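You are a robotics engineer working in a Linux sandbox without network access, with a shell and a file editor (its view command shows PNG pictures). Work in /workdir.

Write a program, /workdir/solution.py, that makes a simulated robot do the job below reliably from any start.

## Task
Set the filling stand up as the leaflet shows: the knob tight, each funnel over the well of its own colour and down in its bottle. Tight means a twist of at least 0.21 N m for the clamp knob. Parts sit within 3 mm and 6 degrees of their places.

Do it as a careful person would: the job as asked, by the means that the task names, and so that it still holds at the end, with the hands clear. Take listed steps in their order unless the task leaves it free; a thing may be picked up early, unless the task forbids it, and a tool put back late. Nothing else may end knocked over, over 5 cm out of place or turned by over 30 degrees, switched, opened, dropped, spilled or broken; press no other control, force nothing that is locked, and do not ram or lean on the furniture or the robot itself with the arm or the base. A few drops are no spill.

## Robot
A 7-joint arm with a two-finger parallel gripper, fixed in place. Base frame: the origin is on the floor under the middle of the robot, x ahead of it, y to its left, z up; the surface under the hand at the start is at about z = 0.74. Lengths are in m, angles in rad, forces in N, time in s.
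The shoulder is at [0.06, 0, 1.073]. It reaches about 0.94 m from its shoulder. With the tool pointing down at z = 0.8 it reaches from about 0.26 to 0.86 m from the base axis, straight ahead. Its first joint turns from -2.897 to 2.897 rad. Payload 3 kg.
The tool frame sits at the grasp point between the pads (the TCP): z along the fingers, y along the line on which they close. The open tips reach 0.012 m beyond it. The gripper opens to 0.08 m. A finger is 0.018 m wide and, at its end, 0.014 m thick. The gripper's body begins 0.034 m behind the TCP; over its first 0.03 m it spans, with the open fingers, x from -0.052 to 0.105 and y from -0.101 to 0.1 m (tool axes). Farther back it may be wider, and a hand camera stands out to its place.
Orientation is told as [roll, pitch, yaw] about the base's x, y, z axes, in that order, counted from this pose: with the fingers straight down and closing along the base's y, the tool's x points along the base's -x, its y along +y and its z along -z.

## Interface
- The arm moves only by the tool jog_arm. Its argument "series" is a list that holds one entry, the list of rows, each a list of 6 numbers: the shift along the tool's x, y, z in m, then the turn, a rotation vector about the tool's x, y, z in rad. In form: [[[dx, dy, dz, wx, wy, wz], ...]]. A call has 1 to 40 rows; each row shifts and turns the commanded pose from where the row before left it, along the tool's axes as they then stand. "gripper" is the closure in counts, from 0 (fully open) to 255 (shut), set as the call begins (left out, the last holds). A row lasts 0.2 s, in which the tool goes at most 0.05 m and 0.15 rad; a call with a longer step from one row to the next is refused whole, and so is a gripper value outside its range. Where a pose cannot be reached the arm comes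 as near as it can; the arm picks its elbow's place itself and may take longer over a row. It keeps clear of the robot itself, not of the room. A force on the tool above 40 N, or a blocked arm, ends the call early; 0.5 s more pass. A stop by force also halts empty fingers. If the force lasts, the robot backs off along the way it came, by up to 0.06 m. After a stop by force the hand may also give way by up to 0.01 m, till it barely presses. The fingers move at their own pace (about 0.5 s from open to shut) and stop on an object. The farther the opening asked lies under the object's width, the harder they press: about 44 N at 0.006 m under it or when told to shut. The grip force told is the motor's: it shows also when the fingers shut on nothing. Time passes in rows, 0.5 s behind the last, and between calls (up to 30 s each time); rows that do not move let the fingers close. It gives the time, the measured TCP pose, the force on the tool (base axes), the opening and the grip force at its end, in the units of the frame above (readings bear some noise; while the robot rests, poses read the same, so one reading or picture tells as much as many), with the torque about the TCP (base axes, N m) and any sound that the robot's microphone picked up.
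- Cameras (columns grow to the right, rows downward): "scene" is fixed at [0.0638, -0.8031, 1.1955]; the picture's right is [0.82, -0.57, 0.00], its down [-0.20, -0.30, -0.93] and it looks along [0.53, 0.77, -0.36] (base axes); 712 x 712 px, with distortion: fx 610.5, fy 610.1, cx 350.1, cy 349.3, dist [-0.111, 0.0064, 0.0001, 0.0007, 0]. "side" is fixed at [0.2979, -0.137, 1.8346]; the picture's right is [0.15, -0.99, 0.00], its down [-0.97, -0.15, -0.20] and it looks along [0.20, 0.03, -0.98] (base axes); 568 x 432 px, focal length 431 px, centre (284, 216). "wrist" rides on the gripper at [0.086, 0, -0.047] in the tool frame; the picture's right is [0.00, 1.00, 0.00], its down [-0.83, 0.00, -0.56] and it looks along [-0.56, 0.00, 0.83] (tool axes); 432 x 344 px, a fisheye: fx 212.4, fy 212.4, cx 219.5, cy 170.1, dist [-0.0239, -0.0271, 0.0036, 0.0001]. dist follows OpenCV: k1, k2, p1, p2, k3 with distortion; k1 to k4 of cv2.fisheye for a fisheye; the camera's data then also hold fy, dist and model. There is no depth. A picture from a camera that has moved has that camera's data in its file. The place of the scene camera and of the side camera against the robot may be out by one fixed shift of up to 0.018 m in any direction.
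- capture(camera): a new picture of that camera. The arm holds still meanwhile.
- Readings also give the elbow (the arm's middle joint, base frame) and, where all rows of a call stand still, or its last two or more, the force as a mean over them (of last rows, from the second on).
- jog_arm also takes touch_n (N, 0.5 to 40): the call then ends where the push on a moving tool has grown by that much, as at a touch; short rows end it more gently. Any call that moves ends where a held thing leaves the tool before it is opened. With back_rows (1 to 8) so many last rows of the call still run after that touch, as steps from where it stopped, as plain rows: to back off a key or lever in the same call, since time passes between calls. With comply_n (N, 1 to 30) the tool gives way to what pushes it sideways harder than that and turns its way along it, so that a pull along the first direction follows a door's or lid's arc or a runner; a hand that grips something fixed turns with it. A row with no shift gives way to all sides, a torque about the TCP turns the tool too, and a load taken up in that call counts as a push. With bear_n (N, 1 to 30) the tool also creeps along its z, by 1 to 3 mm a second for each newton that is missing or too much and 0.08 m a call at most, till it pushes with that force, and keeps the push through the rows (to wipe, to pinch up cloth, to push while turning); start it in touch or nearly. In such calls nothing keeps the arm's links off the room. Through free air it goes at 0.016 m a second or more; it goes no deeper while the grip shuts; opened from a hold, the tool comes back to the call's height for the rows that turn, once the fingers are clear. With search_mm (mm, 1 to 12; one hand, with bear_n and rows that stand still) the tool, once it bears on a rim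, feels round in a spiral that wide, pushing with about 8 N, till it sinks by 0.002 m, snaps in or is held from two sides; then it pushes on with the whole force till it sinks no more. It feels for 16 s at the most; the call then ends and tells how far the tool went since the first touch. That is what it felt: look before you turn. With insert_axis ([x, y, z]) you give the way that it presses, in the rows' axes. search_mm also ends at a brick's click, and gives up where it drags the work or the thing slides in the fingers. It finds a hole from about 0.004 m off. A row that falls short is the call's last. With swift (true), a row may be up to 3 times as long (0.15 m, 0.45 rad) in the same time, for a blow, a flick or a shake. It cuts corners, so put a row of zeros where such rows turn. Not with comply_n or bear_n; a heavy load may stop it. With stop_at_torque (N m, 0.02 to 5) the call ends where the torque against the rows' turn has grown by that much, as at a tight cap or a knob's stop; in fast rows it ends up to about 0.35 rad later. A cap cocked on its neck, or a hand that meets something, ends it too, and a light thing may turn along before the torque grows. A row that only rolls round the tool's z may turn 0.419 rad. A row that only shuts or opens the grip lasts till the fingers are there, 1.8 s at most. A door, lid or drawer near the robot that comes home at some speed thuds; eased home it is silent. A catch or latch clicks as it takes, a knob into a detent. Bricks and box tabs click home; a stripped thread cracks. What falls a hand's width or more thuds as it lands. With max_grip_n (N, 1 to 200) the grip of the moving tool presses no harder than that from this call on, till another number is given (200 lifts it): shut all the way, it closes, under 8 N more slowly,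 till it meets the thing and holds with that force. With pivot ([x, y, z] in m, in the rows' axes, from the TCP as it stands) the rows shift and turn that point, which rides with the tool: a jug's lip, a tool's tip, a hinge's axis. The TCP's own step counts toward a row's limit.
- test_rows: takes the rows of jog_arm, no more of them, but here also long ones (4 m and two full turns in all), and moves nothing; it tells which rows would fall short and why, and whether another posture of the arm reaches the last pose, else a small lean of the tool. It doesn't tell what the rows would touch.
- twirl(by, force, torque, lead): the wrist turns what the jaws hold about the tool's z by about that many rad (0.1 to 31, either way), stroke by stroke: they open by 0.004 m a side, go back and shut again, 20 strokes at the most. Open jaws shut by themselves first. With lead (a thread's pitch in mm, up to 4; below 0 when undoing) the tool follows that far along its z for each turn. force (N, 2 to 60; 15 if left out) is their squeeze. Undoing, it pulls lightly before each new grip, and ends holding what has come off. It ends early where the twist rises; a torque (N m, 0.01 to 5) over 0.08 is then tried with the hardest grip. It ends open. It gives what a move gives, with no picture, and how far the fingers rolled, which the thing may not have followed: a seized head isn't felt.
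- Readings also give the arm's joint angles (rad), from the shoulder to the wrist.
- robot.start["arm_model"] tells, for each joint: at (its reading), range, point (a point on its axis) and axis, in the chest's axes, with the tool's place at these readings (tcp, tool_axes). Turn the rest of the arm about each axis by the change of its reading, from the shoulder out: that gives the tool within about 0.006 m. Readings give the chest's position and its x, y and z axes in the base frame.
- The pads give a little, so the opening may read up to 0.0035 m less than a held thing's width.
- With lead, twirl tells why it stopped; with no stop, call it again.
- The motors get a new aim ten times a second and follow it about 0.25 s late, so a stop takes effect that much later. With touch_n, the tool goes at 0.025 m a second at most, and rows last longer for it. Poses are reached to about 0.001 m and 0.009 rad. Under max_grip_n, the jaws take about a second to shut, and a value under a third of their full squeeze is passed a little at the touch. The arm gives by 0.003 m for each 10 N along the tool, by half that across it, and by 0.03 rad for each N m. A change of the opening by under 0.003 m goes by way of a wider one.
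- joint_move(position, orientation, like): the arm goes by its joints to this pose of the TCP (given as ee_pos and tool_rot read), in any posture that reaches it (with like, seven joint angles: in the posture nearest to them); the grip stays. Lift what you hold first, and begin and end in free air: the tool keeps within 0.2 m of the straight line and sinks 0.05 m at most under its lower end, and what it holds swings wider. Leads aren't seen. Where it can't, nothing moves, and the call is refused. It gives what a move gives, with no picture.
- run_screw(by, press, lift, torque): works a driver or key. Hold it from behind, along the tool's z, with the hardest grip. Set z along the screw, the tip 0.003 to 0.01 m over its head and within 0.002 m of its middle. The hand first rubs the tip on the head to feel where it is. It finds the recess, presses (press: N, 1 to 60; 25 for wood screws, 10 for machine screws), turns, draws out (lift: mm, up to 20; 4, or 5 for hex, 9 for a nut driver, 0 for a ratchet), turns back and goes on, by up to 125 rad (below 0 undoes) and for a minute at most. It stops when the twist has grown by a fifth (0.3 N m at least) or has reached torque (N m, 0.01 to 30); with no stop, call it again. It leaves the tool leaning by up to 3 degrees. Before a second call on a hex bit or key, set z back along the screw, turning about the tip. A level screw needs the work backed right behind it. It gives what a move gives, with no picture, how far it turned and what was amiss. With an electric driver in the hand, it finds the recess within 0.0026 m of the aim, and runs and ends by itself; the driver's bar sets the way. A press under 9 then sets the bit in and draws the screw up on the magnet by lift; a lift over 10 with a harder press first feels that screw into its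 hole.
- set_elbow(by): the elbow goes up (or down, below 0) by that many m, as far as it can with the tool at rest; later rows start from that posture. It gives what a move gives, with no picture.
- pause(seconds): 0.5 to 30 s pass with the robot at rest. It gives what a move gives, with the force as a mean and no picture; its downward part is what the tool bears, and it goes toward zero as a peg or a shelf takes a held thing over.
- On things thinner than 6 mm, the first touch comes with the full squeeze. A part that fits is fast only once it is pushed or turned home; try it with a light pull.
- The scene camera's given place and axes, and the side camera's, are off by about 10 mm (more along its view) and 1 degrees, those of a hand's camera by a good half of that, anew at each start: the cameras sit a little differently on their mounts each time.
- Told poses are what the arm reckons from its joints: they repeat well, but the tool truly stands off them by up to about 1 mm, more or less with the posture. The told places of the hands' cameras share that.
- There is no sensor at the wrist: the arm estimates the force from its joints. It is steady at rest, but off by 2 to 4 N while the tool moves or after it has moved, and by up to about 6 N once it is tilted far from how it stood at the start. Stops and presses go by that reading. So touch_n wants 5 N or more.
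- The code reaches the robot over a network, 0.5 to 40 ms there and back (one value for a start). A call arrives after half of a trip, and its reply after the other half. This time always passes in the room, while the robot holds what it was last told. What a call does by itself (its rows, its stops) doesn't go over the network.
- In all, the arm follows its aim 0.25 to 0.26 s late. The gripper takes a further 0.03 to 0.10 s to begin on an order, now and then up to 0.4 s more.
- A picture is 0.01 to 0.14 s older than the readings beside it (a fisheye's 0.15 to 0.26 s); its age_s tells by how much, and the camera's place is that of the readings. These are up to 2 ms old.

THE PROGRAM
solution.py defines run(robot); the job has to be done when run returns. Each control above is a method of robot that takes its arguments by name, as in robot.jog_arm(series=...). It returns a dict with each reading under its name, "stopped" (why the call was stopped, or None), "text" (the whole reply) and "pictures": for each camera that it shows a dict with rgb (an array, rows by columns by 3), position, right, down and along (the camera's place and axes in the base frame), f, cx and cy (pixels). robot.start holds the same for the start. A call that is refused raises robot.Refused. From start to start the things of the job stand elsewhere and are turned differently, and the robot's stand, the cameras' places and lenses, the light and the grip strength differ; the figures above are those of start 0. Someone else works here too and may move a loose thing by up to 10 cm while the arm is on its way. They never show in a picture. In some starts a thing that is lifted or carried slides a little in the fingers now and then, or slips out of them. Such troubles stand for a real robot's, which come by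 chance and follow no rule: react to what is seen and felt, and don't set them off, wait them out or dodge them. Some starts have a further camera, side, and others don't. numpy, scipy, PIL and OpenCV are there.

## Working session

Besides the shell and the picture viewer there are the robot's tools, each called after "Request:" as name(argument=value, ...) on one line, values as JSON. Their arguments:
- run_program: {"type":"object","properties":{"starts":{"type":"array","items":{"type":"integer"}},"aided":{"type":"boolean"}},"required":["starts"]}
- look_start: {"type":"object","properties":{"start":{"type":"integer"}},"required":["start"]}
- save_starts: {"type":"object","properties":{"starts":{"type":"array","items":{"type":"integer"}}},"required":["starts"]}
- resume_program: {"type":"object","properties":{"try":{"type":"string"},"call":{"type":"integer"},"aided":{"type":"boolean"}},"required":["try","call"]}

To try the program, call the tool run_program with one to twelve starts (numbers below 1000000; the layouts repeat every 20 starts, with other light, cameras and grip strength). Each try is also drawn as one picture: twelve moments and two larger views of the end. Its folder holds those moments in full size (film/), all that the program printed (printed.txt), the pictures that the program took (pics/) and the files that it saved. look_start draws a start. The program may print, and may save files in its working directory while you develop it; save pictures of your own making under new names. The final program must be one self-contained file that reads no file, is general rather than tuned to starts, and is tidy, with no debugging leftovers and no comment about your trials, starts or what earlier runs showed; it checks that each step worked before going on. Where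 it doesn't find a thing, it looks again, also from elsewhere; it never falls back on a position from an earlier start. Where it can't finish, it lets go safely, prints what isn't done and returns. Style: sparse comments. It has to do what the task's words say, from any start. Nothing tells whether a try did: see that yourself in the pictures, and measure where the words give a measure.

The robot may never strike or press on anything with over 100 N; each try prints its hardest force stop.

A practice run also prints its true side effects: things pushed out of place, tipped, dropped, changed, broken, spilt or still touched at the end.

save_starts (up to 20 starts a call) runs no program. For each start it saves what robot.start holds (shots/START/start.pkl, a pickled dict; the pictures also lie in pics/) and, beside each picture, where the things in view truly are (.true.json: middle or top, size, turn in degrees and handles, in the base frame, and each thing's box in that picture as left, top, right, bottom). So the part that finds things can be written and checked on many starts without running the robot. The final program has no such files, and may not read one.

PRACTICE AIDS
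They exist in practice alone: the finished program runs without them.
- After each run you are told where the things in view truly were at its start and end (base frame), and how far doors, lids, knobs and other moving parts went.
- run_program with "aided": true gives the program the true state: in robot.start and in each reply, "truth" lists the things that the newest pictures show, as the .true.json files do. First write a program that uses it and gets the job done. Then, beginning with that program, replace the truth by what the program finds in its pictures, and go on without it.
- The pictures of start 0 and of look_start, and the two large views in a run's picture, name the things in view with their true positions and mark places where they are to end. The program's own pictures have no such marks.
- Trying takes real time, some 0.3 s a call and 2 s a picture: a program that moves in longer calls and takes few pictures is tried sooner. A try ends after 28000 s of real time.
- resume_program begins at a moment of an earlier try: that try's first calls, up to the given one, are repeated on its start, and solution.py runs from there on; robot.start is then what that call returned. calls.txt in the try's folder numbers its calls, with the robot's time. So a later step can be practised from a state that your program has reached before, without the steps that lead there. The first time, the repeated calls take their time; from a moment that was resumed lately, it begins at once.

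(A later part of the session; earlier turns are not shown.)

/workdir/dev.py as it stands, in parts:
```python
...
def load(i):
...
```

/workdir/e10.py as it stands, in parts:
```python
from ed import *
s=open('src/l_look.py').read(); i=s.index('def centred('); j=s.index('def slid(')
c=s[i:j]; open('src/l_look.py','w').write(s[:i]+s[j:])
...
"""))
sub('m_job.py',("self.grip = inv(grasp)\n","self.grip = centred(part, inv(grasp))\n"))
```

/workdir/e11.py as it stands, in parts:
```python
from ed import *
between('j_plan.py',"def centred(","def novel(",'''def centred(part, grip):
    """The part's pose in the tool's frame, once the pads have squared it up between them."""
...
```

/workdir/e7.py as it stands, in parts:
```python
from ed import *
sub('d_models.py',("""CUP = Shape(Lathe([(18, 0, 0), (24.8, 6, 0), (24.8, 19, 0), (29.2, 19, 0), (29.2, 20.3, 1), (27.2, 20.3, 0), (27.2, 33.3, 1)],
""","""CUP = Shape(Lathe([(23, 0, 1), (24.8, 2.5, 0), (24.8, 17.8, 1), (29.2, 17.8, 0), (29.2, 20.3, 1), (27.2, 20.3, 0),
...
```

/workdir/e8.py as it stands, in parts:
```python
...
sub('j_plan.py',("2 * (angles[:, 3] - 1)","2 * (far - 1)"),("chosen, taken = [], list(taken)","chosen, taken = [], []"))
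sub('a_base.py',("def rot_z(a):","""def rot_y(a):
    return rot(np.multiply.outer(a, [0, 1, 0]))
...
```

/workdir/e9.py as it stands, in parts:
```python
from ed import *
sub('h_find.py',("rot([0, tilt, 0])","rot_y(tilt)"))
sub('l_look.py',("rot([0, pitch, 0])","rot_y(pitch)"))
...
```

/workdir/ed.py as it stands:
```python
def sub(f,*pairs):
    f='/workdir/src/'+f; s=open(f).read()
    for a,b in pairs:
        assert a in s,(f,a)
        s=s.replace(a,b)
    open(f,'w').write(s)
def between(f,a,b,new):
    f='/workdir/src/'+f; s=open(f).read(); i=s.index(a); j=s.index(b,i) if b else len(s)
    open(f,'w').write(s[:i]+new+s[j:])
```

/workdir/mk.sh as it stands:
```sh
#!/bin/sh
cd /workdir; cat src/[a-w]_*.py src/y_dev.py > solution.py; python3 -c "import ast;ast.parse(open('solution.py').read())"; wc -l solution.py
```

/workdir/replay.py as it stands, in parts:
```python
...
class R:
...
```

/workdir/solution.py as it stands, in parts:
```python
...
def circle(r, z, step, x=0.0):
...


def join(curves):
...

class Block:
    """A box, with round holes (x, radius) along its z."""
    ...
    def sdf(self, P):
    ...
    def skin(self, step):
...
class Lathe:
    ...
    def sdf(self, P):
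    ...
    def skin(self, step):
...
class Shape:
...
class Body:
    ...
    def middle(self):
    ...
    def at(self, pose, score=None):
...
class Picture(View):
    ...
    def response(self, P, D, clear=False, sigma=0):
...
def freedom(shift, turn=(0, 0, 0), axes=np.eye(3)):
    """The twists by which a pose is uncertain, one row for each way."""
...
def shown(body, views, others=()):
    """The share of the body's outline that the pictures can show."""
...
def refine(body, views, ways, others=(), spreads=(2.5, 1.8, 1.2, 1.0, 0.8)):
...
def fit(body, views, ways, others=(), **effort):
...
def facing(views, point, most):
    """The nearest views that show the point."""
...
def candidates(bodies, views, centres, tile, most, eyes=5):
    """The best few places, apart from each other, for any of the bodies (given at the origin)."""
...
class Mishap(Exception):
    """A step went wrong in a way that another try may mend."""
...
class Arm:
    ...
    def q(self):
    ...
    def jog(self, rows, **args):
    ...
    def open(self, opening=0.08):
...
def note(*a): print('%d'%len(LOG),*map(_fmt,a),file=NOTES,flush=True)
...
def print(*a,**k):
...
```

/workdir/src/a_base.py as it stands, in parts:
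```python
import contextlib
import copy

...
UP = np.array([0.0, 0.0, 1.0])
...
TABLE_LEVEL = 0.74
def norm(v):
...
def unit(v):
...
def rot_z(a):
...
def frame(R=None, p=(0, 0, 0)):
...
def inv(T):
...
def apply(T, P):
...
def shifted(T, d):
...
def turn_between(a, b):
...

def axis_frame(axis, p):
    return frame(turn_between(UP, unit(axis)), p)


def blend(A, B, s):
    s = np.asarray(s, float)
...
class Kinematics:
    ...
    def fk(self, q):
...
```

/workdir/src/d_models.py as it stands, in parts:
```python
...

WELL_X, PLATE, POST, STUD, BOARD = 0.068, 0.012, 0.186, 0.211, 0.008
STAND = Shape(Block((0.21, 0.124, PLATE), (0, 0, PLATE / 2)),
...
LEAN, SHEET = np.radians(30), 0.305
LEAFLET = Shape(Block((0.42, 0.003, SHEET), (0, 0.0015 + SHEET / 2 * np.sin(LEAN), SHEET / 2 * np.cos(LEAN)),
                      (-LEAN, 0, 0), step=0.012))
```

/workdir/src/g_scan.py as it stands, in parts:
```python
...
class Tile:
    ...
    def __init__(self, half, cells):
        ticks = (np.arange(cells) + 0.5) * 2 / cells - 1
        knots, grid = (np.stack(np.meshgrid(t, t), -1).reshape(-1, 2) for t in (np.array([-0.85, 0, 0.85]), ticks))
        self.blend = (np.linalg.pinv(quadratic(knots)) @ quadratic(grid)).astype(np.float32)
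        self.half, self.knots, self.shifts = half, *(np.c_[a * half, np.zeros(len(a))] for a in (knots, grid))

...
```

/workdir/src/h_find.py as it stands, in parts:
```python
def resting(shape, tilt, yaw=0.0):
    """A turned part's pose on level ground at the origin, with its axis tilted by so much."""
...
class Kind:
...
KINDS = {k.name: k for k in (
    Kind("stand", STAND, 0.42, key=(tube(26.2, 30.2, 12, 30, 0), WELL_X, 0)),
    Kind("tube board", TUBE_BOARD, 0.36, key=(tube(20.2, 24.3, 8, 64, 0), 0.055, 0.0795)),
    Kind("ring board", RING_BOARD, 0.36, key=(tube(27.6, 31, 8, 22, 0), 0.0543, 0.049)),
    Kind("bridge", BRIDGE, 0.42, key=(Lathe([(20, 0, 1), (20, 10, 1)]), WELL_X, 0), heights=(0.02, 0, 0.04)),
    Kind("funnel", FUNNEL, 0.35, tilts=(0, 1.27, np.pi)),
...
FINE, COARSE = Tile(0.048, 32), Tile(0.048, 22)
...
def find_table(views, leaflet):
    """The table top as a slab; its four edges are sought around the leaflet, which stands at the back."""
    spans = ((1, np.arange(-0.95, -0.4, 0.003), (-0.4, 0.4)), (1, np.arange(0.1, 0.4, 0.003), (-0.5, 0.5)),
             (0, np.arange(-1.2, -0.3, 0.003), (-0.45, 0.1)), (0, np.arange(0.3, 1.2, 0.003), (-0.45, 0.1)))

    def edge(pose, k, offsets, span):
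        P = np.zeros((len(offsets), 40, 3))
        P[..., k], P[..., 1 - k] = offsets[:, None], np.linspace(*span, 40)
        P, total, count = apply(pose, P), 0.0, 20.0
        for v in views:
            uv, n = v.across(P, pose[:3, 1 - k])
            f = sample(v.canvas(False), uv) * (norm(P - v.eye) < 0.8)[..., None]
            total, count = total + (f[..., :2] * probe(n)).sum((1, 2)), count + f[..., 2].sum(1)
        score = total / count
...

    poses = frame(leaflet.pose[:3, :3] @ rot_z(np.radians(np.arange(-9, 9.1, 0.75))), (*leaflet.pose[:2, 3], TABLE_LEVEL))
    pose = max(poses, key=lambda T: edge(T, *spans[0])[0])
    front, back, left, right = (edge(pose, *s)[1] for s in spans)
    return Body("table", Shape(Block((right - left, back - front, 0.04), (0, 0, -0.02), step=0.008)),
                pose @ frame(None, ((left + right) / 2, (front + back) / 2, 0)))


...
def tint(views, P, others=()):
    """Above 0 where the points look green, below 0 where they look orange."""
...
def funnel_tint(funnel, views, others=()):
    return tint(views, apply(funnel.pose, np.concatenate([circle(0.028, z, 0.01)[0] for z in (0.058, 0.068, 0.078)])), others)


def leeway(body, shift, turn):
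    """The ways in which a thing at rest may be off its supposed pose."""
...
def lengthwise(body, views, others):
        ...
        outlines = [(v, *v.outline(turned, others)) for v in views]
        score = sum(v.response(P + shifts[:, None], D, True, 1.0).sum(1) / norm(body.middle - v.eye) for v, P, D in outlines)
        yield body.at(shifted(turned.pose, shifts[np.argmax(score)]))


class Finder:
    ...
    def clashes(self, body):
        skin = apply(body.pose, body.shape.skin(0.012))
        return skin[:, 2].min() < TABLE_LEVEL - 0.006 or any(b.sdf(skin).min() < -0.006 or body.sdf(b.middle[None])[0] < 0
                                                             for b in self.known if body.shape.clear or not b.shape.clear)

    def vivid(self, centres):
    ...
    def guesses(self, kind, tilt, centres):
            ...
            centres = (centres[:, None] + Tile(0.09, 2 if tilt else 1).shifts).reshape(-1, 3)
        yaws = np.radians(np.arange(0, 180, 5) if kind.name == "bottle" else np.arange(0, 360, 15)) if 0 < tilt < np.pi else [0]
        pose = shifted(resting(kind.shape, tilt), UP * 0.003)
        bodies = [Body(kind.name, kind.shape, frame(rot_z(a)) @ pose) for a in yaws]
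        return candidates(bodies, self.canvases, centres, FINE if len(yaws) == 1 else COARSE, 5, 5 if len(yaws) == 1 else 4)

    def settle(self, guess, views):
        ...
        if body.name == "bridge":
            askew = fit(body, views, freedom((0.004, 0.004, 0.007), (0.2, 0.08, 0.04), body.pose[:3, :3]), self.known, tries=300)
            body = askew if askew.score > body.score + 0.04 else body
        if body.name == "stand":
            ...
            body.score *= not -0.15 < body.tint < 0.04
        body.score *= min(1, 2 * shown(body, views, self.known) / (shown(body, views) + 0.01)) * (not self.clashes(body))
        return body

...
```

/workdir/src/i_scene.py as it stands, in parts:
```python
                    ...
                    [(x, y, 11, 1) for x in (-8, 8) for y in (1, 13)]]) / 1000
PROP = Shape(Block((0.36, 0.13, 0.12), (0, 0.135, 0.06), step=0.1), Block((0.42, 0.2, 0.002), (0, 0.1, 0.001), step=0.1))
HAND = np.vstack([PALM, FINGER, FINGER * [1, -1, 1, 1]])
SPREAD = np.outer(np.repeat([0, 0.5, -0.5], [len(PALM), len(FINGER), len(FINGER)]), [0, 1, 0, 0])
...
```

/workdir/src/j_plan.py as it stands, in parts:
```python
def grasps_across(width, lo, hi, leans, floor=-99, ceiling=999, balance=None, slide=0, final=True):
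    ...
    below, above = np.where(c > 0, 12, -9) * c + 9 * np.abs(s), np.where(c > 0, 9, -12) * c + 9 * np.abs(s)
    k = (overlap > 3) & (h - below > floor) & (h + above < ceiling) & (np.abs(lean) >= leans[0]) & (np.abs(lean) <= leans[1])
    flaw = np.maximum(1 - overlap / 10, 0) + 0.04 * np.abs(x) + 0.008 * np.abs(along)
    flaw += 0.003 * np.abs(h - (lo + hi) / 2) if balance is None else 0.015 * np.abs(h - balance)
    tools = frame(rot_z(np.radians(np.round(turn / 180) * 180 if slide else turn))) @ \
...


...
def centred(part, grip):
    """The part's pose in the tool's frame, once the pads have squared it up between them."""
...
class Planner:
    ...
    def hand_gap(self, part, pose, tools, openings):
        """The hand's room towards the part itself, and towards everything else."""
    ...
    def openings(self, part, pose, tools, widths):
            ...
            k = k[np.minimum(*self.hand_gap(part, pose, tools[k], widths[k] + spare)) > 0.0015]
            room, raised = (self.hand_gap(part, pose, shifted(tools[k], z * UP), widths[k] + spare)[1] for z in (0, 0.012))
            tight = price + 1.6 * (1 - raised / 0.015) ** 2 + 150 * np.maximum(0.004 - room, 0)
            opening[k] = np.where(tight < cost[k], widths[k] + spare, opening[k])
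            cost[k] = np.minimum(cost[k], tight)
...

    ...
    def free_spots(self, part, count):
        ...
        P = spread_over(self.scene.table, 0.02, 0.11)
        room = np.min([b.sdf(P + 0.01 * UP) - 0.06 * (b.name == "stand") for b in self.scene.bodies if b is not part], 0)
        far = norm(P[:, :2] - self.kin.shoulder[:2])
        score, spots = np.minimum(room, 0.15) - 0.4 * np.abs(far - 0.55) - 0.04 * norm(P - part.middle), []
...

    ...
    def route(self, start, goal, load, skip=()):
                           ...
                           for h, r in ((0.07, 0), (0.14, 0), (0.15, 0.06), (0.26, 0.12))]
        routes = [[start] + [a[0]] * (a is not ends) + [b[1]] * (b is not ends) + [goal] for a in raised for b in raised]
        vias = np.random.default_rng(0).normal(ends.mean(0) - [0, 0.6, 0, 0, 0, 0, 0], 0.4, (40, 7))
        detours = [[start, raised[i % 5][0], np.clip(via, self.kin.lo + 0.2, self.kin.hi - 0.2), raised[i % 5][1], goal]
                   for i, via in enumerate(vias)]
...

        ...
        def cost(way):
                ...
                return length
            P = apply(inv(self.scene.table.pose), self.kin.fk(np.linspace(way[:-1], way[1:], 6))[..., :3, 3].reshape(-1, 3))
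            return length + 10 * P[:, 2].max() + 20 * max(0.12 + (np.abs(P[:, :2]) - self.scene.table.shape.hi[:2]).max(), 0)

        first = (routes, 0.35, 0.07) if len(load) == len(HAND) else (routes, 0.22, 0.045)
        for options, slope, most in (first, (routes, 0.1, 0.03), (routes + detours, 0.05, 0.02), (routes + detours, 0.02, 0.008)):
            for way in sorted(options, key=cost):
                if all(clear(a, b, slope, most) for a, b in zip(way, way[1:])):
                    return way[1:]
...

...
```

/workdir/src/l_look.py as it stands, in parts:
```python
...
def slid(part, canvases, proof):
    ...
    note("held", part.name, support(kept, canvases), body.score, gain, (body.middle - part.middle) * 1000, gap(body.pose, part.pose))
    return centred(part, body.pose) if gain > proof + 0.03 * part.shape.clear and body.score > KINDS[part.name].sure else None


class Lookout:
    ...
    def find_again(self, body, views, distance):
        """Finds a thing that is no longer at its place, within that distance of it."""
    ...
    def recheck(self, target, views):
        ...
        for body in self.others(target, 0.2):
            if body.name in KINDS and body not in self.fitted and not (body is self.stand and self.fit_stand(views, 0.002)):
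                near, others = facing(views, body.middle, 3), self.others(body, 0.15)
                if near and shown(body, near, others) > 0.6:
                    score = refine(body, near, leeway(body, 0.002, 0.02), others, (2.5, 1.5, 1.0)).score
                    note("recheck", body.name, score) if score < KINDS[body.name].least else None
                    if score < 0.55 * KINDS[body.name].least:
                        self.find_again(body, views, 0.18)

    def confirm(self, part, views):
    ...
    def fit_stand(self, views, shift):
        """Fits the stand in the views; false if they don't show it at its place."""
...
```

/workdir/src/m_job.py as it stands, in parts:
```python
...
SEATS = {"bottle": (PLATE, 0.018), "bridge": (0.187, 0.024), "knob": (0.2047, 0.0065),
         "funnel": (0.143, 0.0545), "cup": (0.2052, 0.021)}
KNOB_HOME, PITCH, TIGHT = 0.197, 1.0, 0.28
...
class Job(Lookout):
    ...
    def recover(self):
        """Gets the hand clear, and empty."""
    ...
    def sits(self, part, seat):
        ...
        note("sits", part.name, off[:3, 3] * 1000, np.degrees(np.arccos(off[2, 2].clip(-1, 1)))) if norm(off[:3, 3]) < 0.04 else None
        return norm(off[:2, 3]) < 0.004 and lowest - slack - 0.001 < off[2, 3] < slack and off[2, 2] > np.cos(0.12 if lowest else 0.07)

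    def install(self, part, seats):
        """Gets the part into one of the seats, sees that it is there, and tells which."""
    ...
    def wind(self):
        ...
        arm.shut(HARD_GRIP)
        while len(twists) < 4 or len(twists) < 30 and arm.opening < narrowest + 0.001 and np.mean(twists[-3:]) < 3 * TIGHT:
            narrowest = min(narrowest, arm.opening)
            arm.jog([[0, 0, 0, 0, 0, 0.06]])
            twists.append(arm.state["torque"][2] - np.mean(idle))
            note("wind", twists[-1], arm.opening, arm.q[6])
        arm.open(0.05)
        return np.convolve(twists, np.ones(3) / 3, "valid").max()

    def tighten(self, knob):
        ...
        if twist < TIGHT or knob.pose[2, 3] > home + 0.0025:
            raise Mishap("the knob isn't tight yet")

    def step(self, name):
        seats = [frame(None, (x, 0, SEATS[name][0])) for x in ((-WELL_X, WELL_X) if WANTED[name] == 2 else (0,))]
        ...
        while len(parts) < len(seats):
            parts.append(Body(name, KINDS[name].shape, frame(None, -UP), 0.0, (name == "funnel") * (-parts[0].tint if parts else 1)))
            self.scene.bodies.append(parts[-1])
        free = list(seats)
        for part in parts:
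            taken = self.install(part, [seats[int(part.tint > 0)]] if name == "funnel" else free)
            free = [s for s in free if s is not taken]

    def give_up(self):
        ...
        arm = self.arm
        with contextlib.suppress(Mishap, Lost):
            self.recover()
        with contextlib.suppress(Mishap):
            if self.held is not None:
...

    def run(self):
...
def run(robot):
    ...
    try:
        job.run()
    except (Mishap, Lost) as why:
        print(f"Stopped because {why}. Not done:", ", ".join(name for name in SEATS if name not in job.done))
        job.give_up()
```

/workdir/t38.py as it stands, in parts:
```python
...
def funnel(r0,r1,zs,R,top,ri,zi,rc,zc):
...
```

```bash
cd /workdir && export OMP_NUM_THREADS=1 OPENBLAS_NUM_THREADS=1 && rm -rf bak/src_v9 && cp -r src bak/src_v9 && cat > e12.py <<'E'
from ed import *
sub('a_base.py',("import contextlib\n",'''"""Sets the filling stand up: bottles, bridge, knob, funnels and strainer cups, in the leaflet's order.

Things are found by fitting the outlines of their models to the wrist camera's pictures. Each part is
set in by touch and then looked at again before the next one is fetched.
"""
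import contextlib
'''))
sub('h_find.py',
("""    poses = frame(leaflet.pose[:3, :3] @ rot_z(np.radians(np.arange(-9, 9.1, 0.75))), (*leaflet.pose[:2, 3], TABLE_LEVEL))
    pose = max(poses, key=lambda T: edge(T, *spans[0])[0])
""","""    turns = leaflet.pose[:3, :3] @ rot_z(np.radians(np.arange(-9, 9.1, 0.75)))
    pose = max(frame(turns, (*leaflet.pose[:2, 3], TABLE_LEVEL)), key=lambda T: edge(T, *spans[0])[0])
"""),
("""    return tint(views, apply(funnel.pose, np.concatenate([circle(0.028, z, 0.01)[0] for z in (0.058, 0.068, 0.078)])), others)
""","""    bowl = np.concatenate([circle(0.028, z, 0.01)[0] for z in (0.058, 0.068, 0.078)])
    return tint(views, apply(funnel.pose, bowl), others)
"""),
("""        score = sum(v.response(P + shifts[:, None], D, True, 1.0).sum(1) / norm(body.middle - v.eye) for v, P, D in outlines)
""","""        score = sum(v.response(P + shifts[:, None], D, True, 1.0).sum(1) / norm(body.middle - v.eye)
                    for v, P, D in outlines)
"""),
("""        return skin[:, 2].min() < TABLE_LEVEL - 0.006 or any(b.sdf(skin).min() < -0.006 or body.sdf(b.middle[None])[0] < 0
                                                             for b in self.known if body.shape.clear or not b.shape.clear)
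""","""        if skin[:, 2].min() < TABLE_LEVEL - 0.006:
            return True
        return any(b.sdf(skin).min() < -0.006 or body.sdf(b.middle[None])[0] < 0
                   for b in self.known if body.shape.clear or not b.shape.clear)
"""),
("""        yaws = np.radians(np.arange(0, 180, 5) if kind.name == "bottle" else np.arange(0, 360, 15)) if 0 < tilt < np.pi else [0]
        pose = shifted(resting(kind.shape, tilt), UP * 0.003)
        bodies = [Body(kind.name, kind.shape, frame(rot_z(a)) @ pose) for a in yaws]
        return candidates(bodies, self.canvases, centres, FINE if len(yaws) == 1 else COARSE, 5, 5 if len(yaws) == 1 else 4)
""","""        body = Body(kind.name, kind.shape, shifted(resting(kind.shape, tilt), UP * 0.003))
        if tilt in (0, np.pi):
            return candidates([body], self.canvases, centres, FINE, 5)
        yaws = np.radians(np.arange(0, 180, 5) if kind.name == "bottle" else np.arange(0, 360, 15))
        return candidates([body.at(frame(rot_z(a)) @ body.pose) for a in yaws], self.canvases, centres, COARSE, 5, 4)
"""),
("""            askew = fit(body, views, freedom((0.004, 0.004, 0.007), (0.2, 0.08, 0.04), body.pose[:3, :3]), self.known, tries=300)
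""","""            ways = freedom((0.004, 0.004, 0.007), (0.2, 0.08, 0.04), body.pose[:3, :3])
            askew = fit(body, views, ways, self.known, tries=300)
"""),
("""        body.score *= min(1, 2 * shown(body, views, self.known) / (shown(body, views) + 0.01)) * (not self.clashes(body))
""","""        in_sight = shown(body, views, self.known) / (shown(body, views) + 0.01)
        body.score *= 0 if self.clashes(body) else min(1, 2 * in_sight)
"""))
sub('i_scene.py',
("""PROP = Shape(Block((0.36, 0.13, 0.12), (0, 0.135, 0.06), step=0.1), Block((0.42, 0.2, 0.002), (0, 0.1, 0.001), step=0.1))
""",""))
sub('d_models.py',
("""                      (-LEAN, 0, 0), step=0.012))
""","""                      (-LEAN, 0, 0), step=0.012))
PROP = Shape(Block((0.36, 0.13, 0.12), (0, 0.135, 0.06), step=0.1),
             Block((0.42, 0.2, 0.002), (0, 0.1, 0.001), step=0.1))
"""))
sub('j_plan.py',
("""    k = (overlap > 3) & (h - below > floor) & (h + above < ceiling) & (np.abs(lean) >= leans[0]) & (np.abs(lean) <= leans[1])
""","""    k = (overlap > 3) & (h - below > floor) & (h + above < ceiling)
    k &= (np.abs(lean) >= leans[0]) & (np.abs(lean) <= leans[1])
"""),
("""            room, raised = (self.hand_gap(part, pose, shifted(tools[k], z * UP), widths[k] + spare)[1] for z in (0, 0.012))
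""","""            room, raised = (self.hand_gap(part, pose, shifted(tools[k], z * UP), widths[k] + spare)[1]
                            for z in (0, 0.012))
"""),
("""        room = np.min([b.sdf(P + 0.01 * UP) - 0.06 * (b.name == "stand") for b in self.scene.bodies if b is not part], 0)
""","""        others = [b for b in self.scene.bodies if b is not part]
        room = np.min([b.sdf(P + 0.01 * UP) - 0.06 * (b.name == "stand") for b in others], 0)
"""),
("""        routes = [[start] + [a[0]] * (a is not ends) + [b[1]] * (b is not ends) + [goal] for a in raised for b in raised]
""","""        routes = [[start] + [a[0]] * (a is not ends) + [b[1]] * (b is not ends) + [goal]
                  for a in raised for b in raised]
"""),
("""            P = apply(inv(self.scene.table.pose), self.kin.fk(np.linspace(way[:-1], way[1:], 6))[..., :3, 3].reshape(-1, 3))
            return length + 10 * P[:, 2].max() + 20 * max(0.12 + (np.abs(P[:, :2]) - self.scene.table.shape.hi[:2]).max(), 0)
""","""            table, path = self.scene.table, self.kin.fk(np.linspace(way[:-1], way[1:], 6))[..., :3, 3]
            P = apply(inv(table.pose), path.reshape(-1, 3))
            return length + 10 * P[:, 2].max() + 20 * max(0.12 + (np.abs(P[:, :2]) - table.shape.hi[:2]).max(), 0)
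"""),
("""        for options, slope, most in (first, (routes, 0.1, 0.03), (routes + detours, 0.05, 0.02), (routes + detours, 0.02, 0.008)):
""","""        for options, slope, most in (first, (routes, 0.1, 0.03),
                                     (routes + detours, 0.05, 0.02), (routes + detours, 0.02, 0.008)):
"""))
sub('l_look.py',
("""    return centred(part, body.pose) if gain > proof + 0.03 * part.shape.clear and body.score > KINDS[part.name].sure else None
""","""    proven = gain > proof + 0.03 * part.shape.clear and body.score > KINDS[part.name].sure
    return centred(part, body.pose) if proven else None
"""),
("""            if body.name in KINDS and body not in self.fitted and not (body is self.stand and self.fit_stand(views, 0.002)):
                near, others = facing(views, body.middle, 3), self.others(body, 0.15)
                if near and shown(body, near, others) > 0.6:
                    score = refine(body, near, leeway(body, 0.002, 0.02), others, (2.5, 1.5, 1.0)).score
                    note("recheck", body.name, score) if score < KINDS[body.name].least else None
                    if score < 0.55 * KINDS[body.name].least:
                        self.find_again(body, views, 0.18)
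""","""            if body.name not in KINDS or body in self.fitted or body is self.stand and self.fit_stand(views, 0.002):
                continue
            near, others = facing(views, body.middle, 3), self.others(body, 0.15)
            if near and shown(body, near, others) > 0.6:
                score = refine(body, near, leeway(body, 0.002, 0.02), others, (2.5, 1.5, 1.0)).score
                note("recheck", body.name, score) if score < KINDS[body.name].least else None
                if score < 0.55 * KINDS[body.name].least:
                    self.find_again(body, views, 0.18)
"""))
sub('m_job.py',
("""        return norm(off[:2, 3]) < 0.004 and lowest - slack - 0.001 < off[2, 3] < slack and off[2, 2] > np.cos(0.12 if lowest else 0.07)
""","""        plumb = off[2, 2] > np.cos(0.12 if part.name == "knob" else 0.07)
        return plumb and norm(off[:2, 3]) < 0.004 and lowest - slack - 0.001 < off[2, 3] < slack
"""),
("""        while len(twists) < 4 or len(twists) < 30 and arm.opening < narrowest + 0.001 and np.mean(twists[-3:]) < 3 * TIGHT:
            narrowest = min(narrowest, arm.opening)
            arm.jog([[0, 0, 0, 0, 0, 0.06]])
            twists.append(arm.state["torque"][2] - np.mean(idle))
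            note("wind", twists[-1], arm.opening, arm.q[6])
""","""        for count in range(30):
            narrowest = min(narrowest, arm.opening)
            arm.jog([[0, 0, 0, 0, 0, 0.06]])
            twists.append(arm.state["torque"][2] - np.mean(idle))
            note("wind", twists[-1], arm.opening, arm.q[6])
            if count >= 3 and (arm.opening >= narrowest + 0.001 or np.mean(twists[-3:]) >= 3 * TIGHT):
                break
"""),
("""            raise Mishap("the knob isn't tight yet")
""","""            raise Mishap("the knob isn't tight yet")
        print(f"The knob is down and bears a twist of {twist:.2f} N m.")
"""),
("""            parts.append(Body(name, KINDS[name].shape, frame(None, -UP), 0.0, (name == "funnel") * (-parts[0].tint if parts else 1)))
            self.scene.bodies.append(parts[-1])
        free = list(seats)
        for part in parts:
            taken = self.install(part, [seats[int(part.tint > 0)]] if name == "funnel" else free)
            free = [s for s in free if s is not taken]
""","""            # A part that hasn't been seen yet has no score and no place, and is searched for in its turn.
            colour = (-parts[0].tint if parts else 1) if name == "funnel" else 0
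            parts.append(Body(name, KINDS[name].shape, frame(None, -UP), 0.0, colour))
            self.scene.bodies.append(parts[-1])
        free, waiting = list(seats), list(parts)
        while waiting:
            part = waiting.pop(0)
            try:
                taken = self.install(part, [seats[int(part.tint > 0)]] if name == "funnel" else free)
                free = [s for s in free if s is not taken]
            except Lost as why:
                if part is not parts[0] or not waiting:
                    raise
                print(f"Taking the other {name} first: {why}")
                waiting.append(part)
"""),
("""        with contextlib.suppress(Mishap, Lost):
            self.recover()
""","""        with contextlib.suppress(Exception):
            self.recover()
"""),
("""        job.run()
    except (Mishap, Lost) as why:
        print(f"Stopped because {why}. Not done:", ", ".join(name for name in SEATS if name not in job.done))
""","""        job.run()
        print("The stand is set up.")
    except Exception as why:
        print(f"Stopped: {why}. Not done:", ", ".join(name for name in SEATS if name not in job.done))
"""))
E
python3 e12.py && cat > final.sh <<'E'
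#!/bin/sh
cd /workdir; cat src/[a-w]_*.py | grep -v '^ *note(' > solution.py; python3 -c "import ast;ast.parse(open('solution.py').read())"; wc -l solution.py
E
chmod +x final.sh && ./final.sh && awk 'length>120{print FNR": "length}' solution.py; grep -n "note\|open(\|pickle\|truth" solution.py | head -20; cat > lint.py <<'E'
import ast,re,collections
src=open('solution.py').read(); tree=ast.parse(src)
names=collections.Counter(); attrs=collections.Counter()
for n in ast.walk(tree):
    if isinstance(n,ast.Name) and isinstance(n.ctx,ast.Load): names[n.id]+=1
    if isinstance(n,ast.Attribute) and isinstance(n.ctx,ast.Load): attrs[n.attr]+=1
for n in tree.body:
    if isinstance(n,(ast.FunctionDef,ast.ClassDef)) and not names[n.name]: print('unused top',n.name)
    if isinstance(n,ast.Assign):
        for t in ast.walk(n):
            if isinstance(t,ast.Name) and isinstance(t.ctx,ast.Store) and not names[t.id]: print('unused const',t.id)
    if isinstance(n,ast.ClassDef):
        for m in n.body:
            if isinstance(m,ast.FunctionDef) and not m.name.startswith('__') and not attrs[m.name]: print('unused method',n.name,m.name)
for n in ast.walk(tree):
    if isinstance(n,ast.Attribute) and isinstance(n.ctx,ast.Store) and not attrs[n.attr]: print('unused attr',n.attr,n.lineno)
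    if isinstance(n,ast.FunctionDef):
        loads={t.id for t in ast.walk(n) if isinstance(t,ast.Name) and isinstance(t.ctx,ast.Load)}
        for t in ast.walk(n):
            if isinstance(t,ast.Name) and isinstance(t.ctx,ast.Store) and t.id not in loads and t.id!='_': print('unused local',n.name,t.id)
        for a in n.args.args:
            if a.arg not in loads and a.arg!='self': print('unused arg',n.name,a.arg)
import builtins
defined={n.name for n in ast.walk(tree) if isinstance(n,(ast.FunctionDef,ast.ClassDef))}|{n.id for n in ast.walk(tree) if isinstance(n,ast.Name) and isinstance(n.ctx,ast.Store)}|{a.arg for a in ast.walk(tree) if isinstance(a,ast.arg)}|{a.asname or a.name for a in ast.walk(tree) if isinstance(a,ast.alias)}|{h.name for h in ast.walk(tree) if isinstance(h,ast.ExceptHandler)}
print('undefined',[n for n in names if n not in defined and not hasattr(builtins,n)])
print('blank runs',len(re.findall(r'\n\n\n\n',src)),'comments',sum(l.strip().startswith('#') for l in src.splitlines()))
E
python3 lint.py; grep -n "#" solution.py
```

```text
2088 solution.py
1557:    def open(self, opening=0.08):
1838:        arm.open(stance.opening)
1894:        self.arm.open(self.stance.opening)
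1957:            self.arm.open(self.stance.opening)
1997:        arm.open(0.05)
2008:        arm.open(0.05)
2018:        arm.open(0.05)
2066:                arm.open()
unused top axis_frame
unused const STUD
unused top run
unused arg edges eye
unused attr half 738
undefined []
blank runs 0 comments 6
417:# Between the fingers, the glass shows a slimmer contour.
805:# Parts that look much the same upside down, and the height at which their foot then is.
1579:# Survey views: bearing from the workplace, reach, height, pitch and yaw of the hand.
1808:            # Glass doesn't show how far it has slid along its axis; that is left to touch.
1814:# For each part: its foot's height over the stand's once it is set in, and how far above that it can first catch.
2042:            # A part that hasn't been seen yet has no score and no place, and is searched for in its turn.
```

```bash
cd /workdir && export OMP_NUM_THREADS=1 OPENBLAS_NUM_THREADS=1 && cat > e12.py <<'E'
from ed import *
sub('a_base.py',('''def axis_frame(axis, p):
    return frame(turn_between(UP, unit(axis)), p)


''',''))
sub('d_models.py',("WELL_X, PLATE, POST, STUD, BOARD = 0.068, 0.012, 0.186, 0.211, 0.008","WELL_X, PLATE, POST, BOARD = 0.068, 0.012, 0.186, 0.008"))
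sub('g_scan.py',("self.half, self.knots, self.shifts = half, *(np.c_[a * half, np.zeros(len(a))] for a in (knots, grid))","self.knots, self.shifts = (np.c_[a * half, np.zeros(len(a))] for a in (knots, grid))"))
E
python3 e12.py && ./final.sh && python3 lint.py && grep -q "def axis_frame" dev.py || cat >> dev.py <<'E'
def axis_frame(axis, p): return frame(turn_between(UP, unit(axis)), p)
E
cat > same.py <<'E'
"""replays the present solution.py on a run's log and compares the calls"""
import sys,pickle,cv2,numpy as np,types
from replay import R,Halt
D=pickle.load(open('/workdir/runs/%s/log.pkl'%sys.argv[1],'rb'))
class C(R):
    worst=0
    def __getattr__(s,name):
        f=R.__getattr__(s,name)
        def call(**kw):
            if s.i<len(s.D['log']):
                nm,k,r=s.D['log'][s.i]
                if nm!=name or set(k)!=set(kw): print('differs at',s.i+1,nm,name); raise Halt
                for a in k:
                    if a!='camera':
                        d=np.abs(np.array(k[a])-np.array(kw[a])).max() if np.shape(k[a])==np.shape(kw[a]) else 9
                        if d>1e-4 and C.worst<5: print('call',s.i+1,a,d); C.worst+=1
            return f(**kw)
        return call
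M=types.ModuleType('M'); exec(open('/workdir/solution.py').read(),M.__dict__); r=C(D,10**6)
try: M.run(r)
except Halt: print('halt')
print('calls',r.i,'of',len(D['log']))
E
(python3 same.py 029_start159 > /tmp/s1.txt 2>&1 &); python3 same.py 029_start179; sleep 15; cat /tmp/s1.txt
```

```text
2084 solution.py
unused top run
unused arg edges eye
undefined []
blank runs 0 comments 6
Trying again: the part has slipped
The knob is down and bears a twist of 0.44 N m.
Trying again: the part has slipped
The stand is set up.
calls 637 of 637
The knob is down and bears a twist of 0.38 N m.
Trying again: the hand met something on its way to the funnel
The stand is set up.
calls 555 of 555
```

```bash
cd /workdir && rm -rf bak/src_v10 && cp -r src bak/src_v10 && cp solution.py bak/final_v10.py && ./mk.sh
```

```text
2157 solution.py
```

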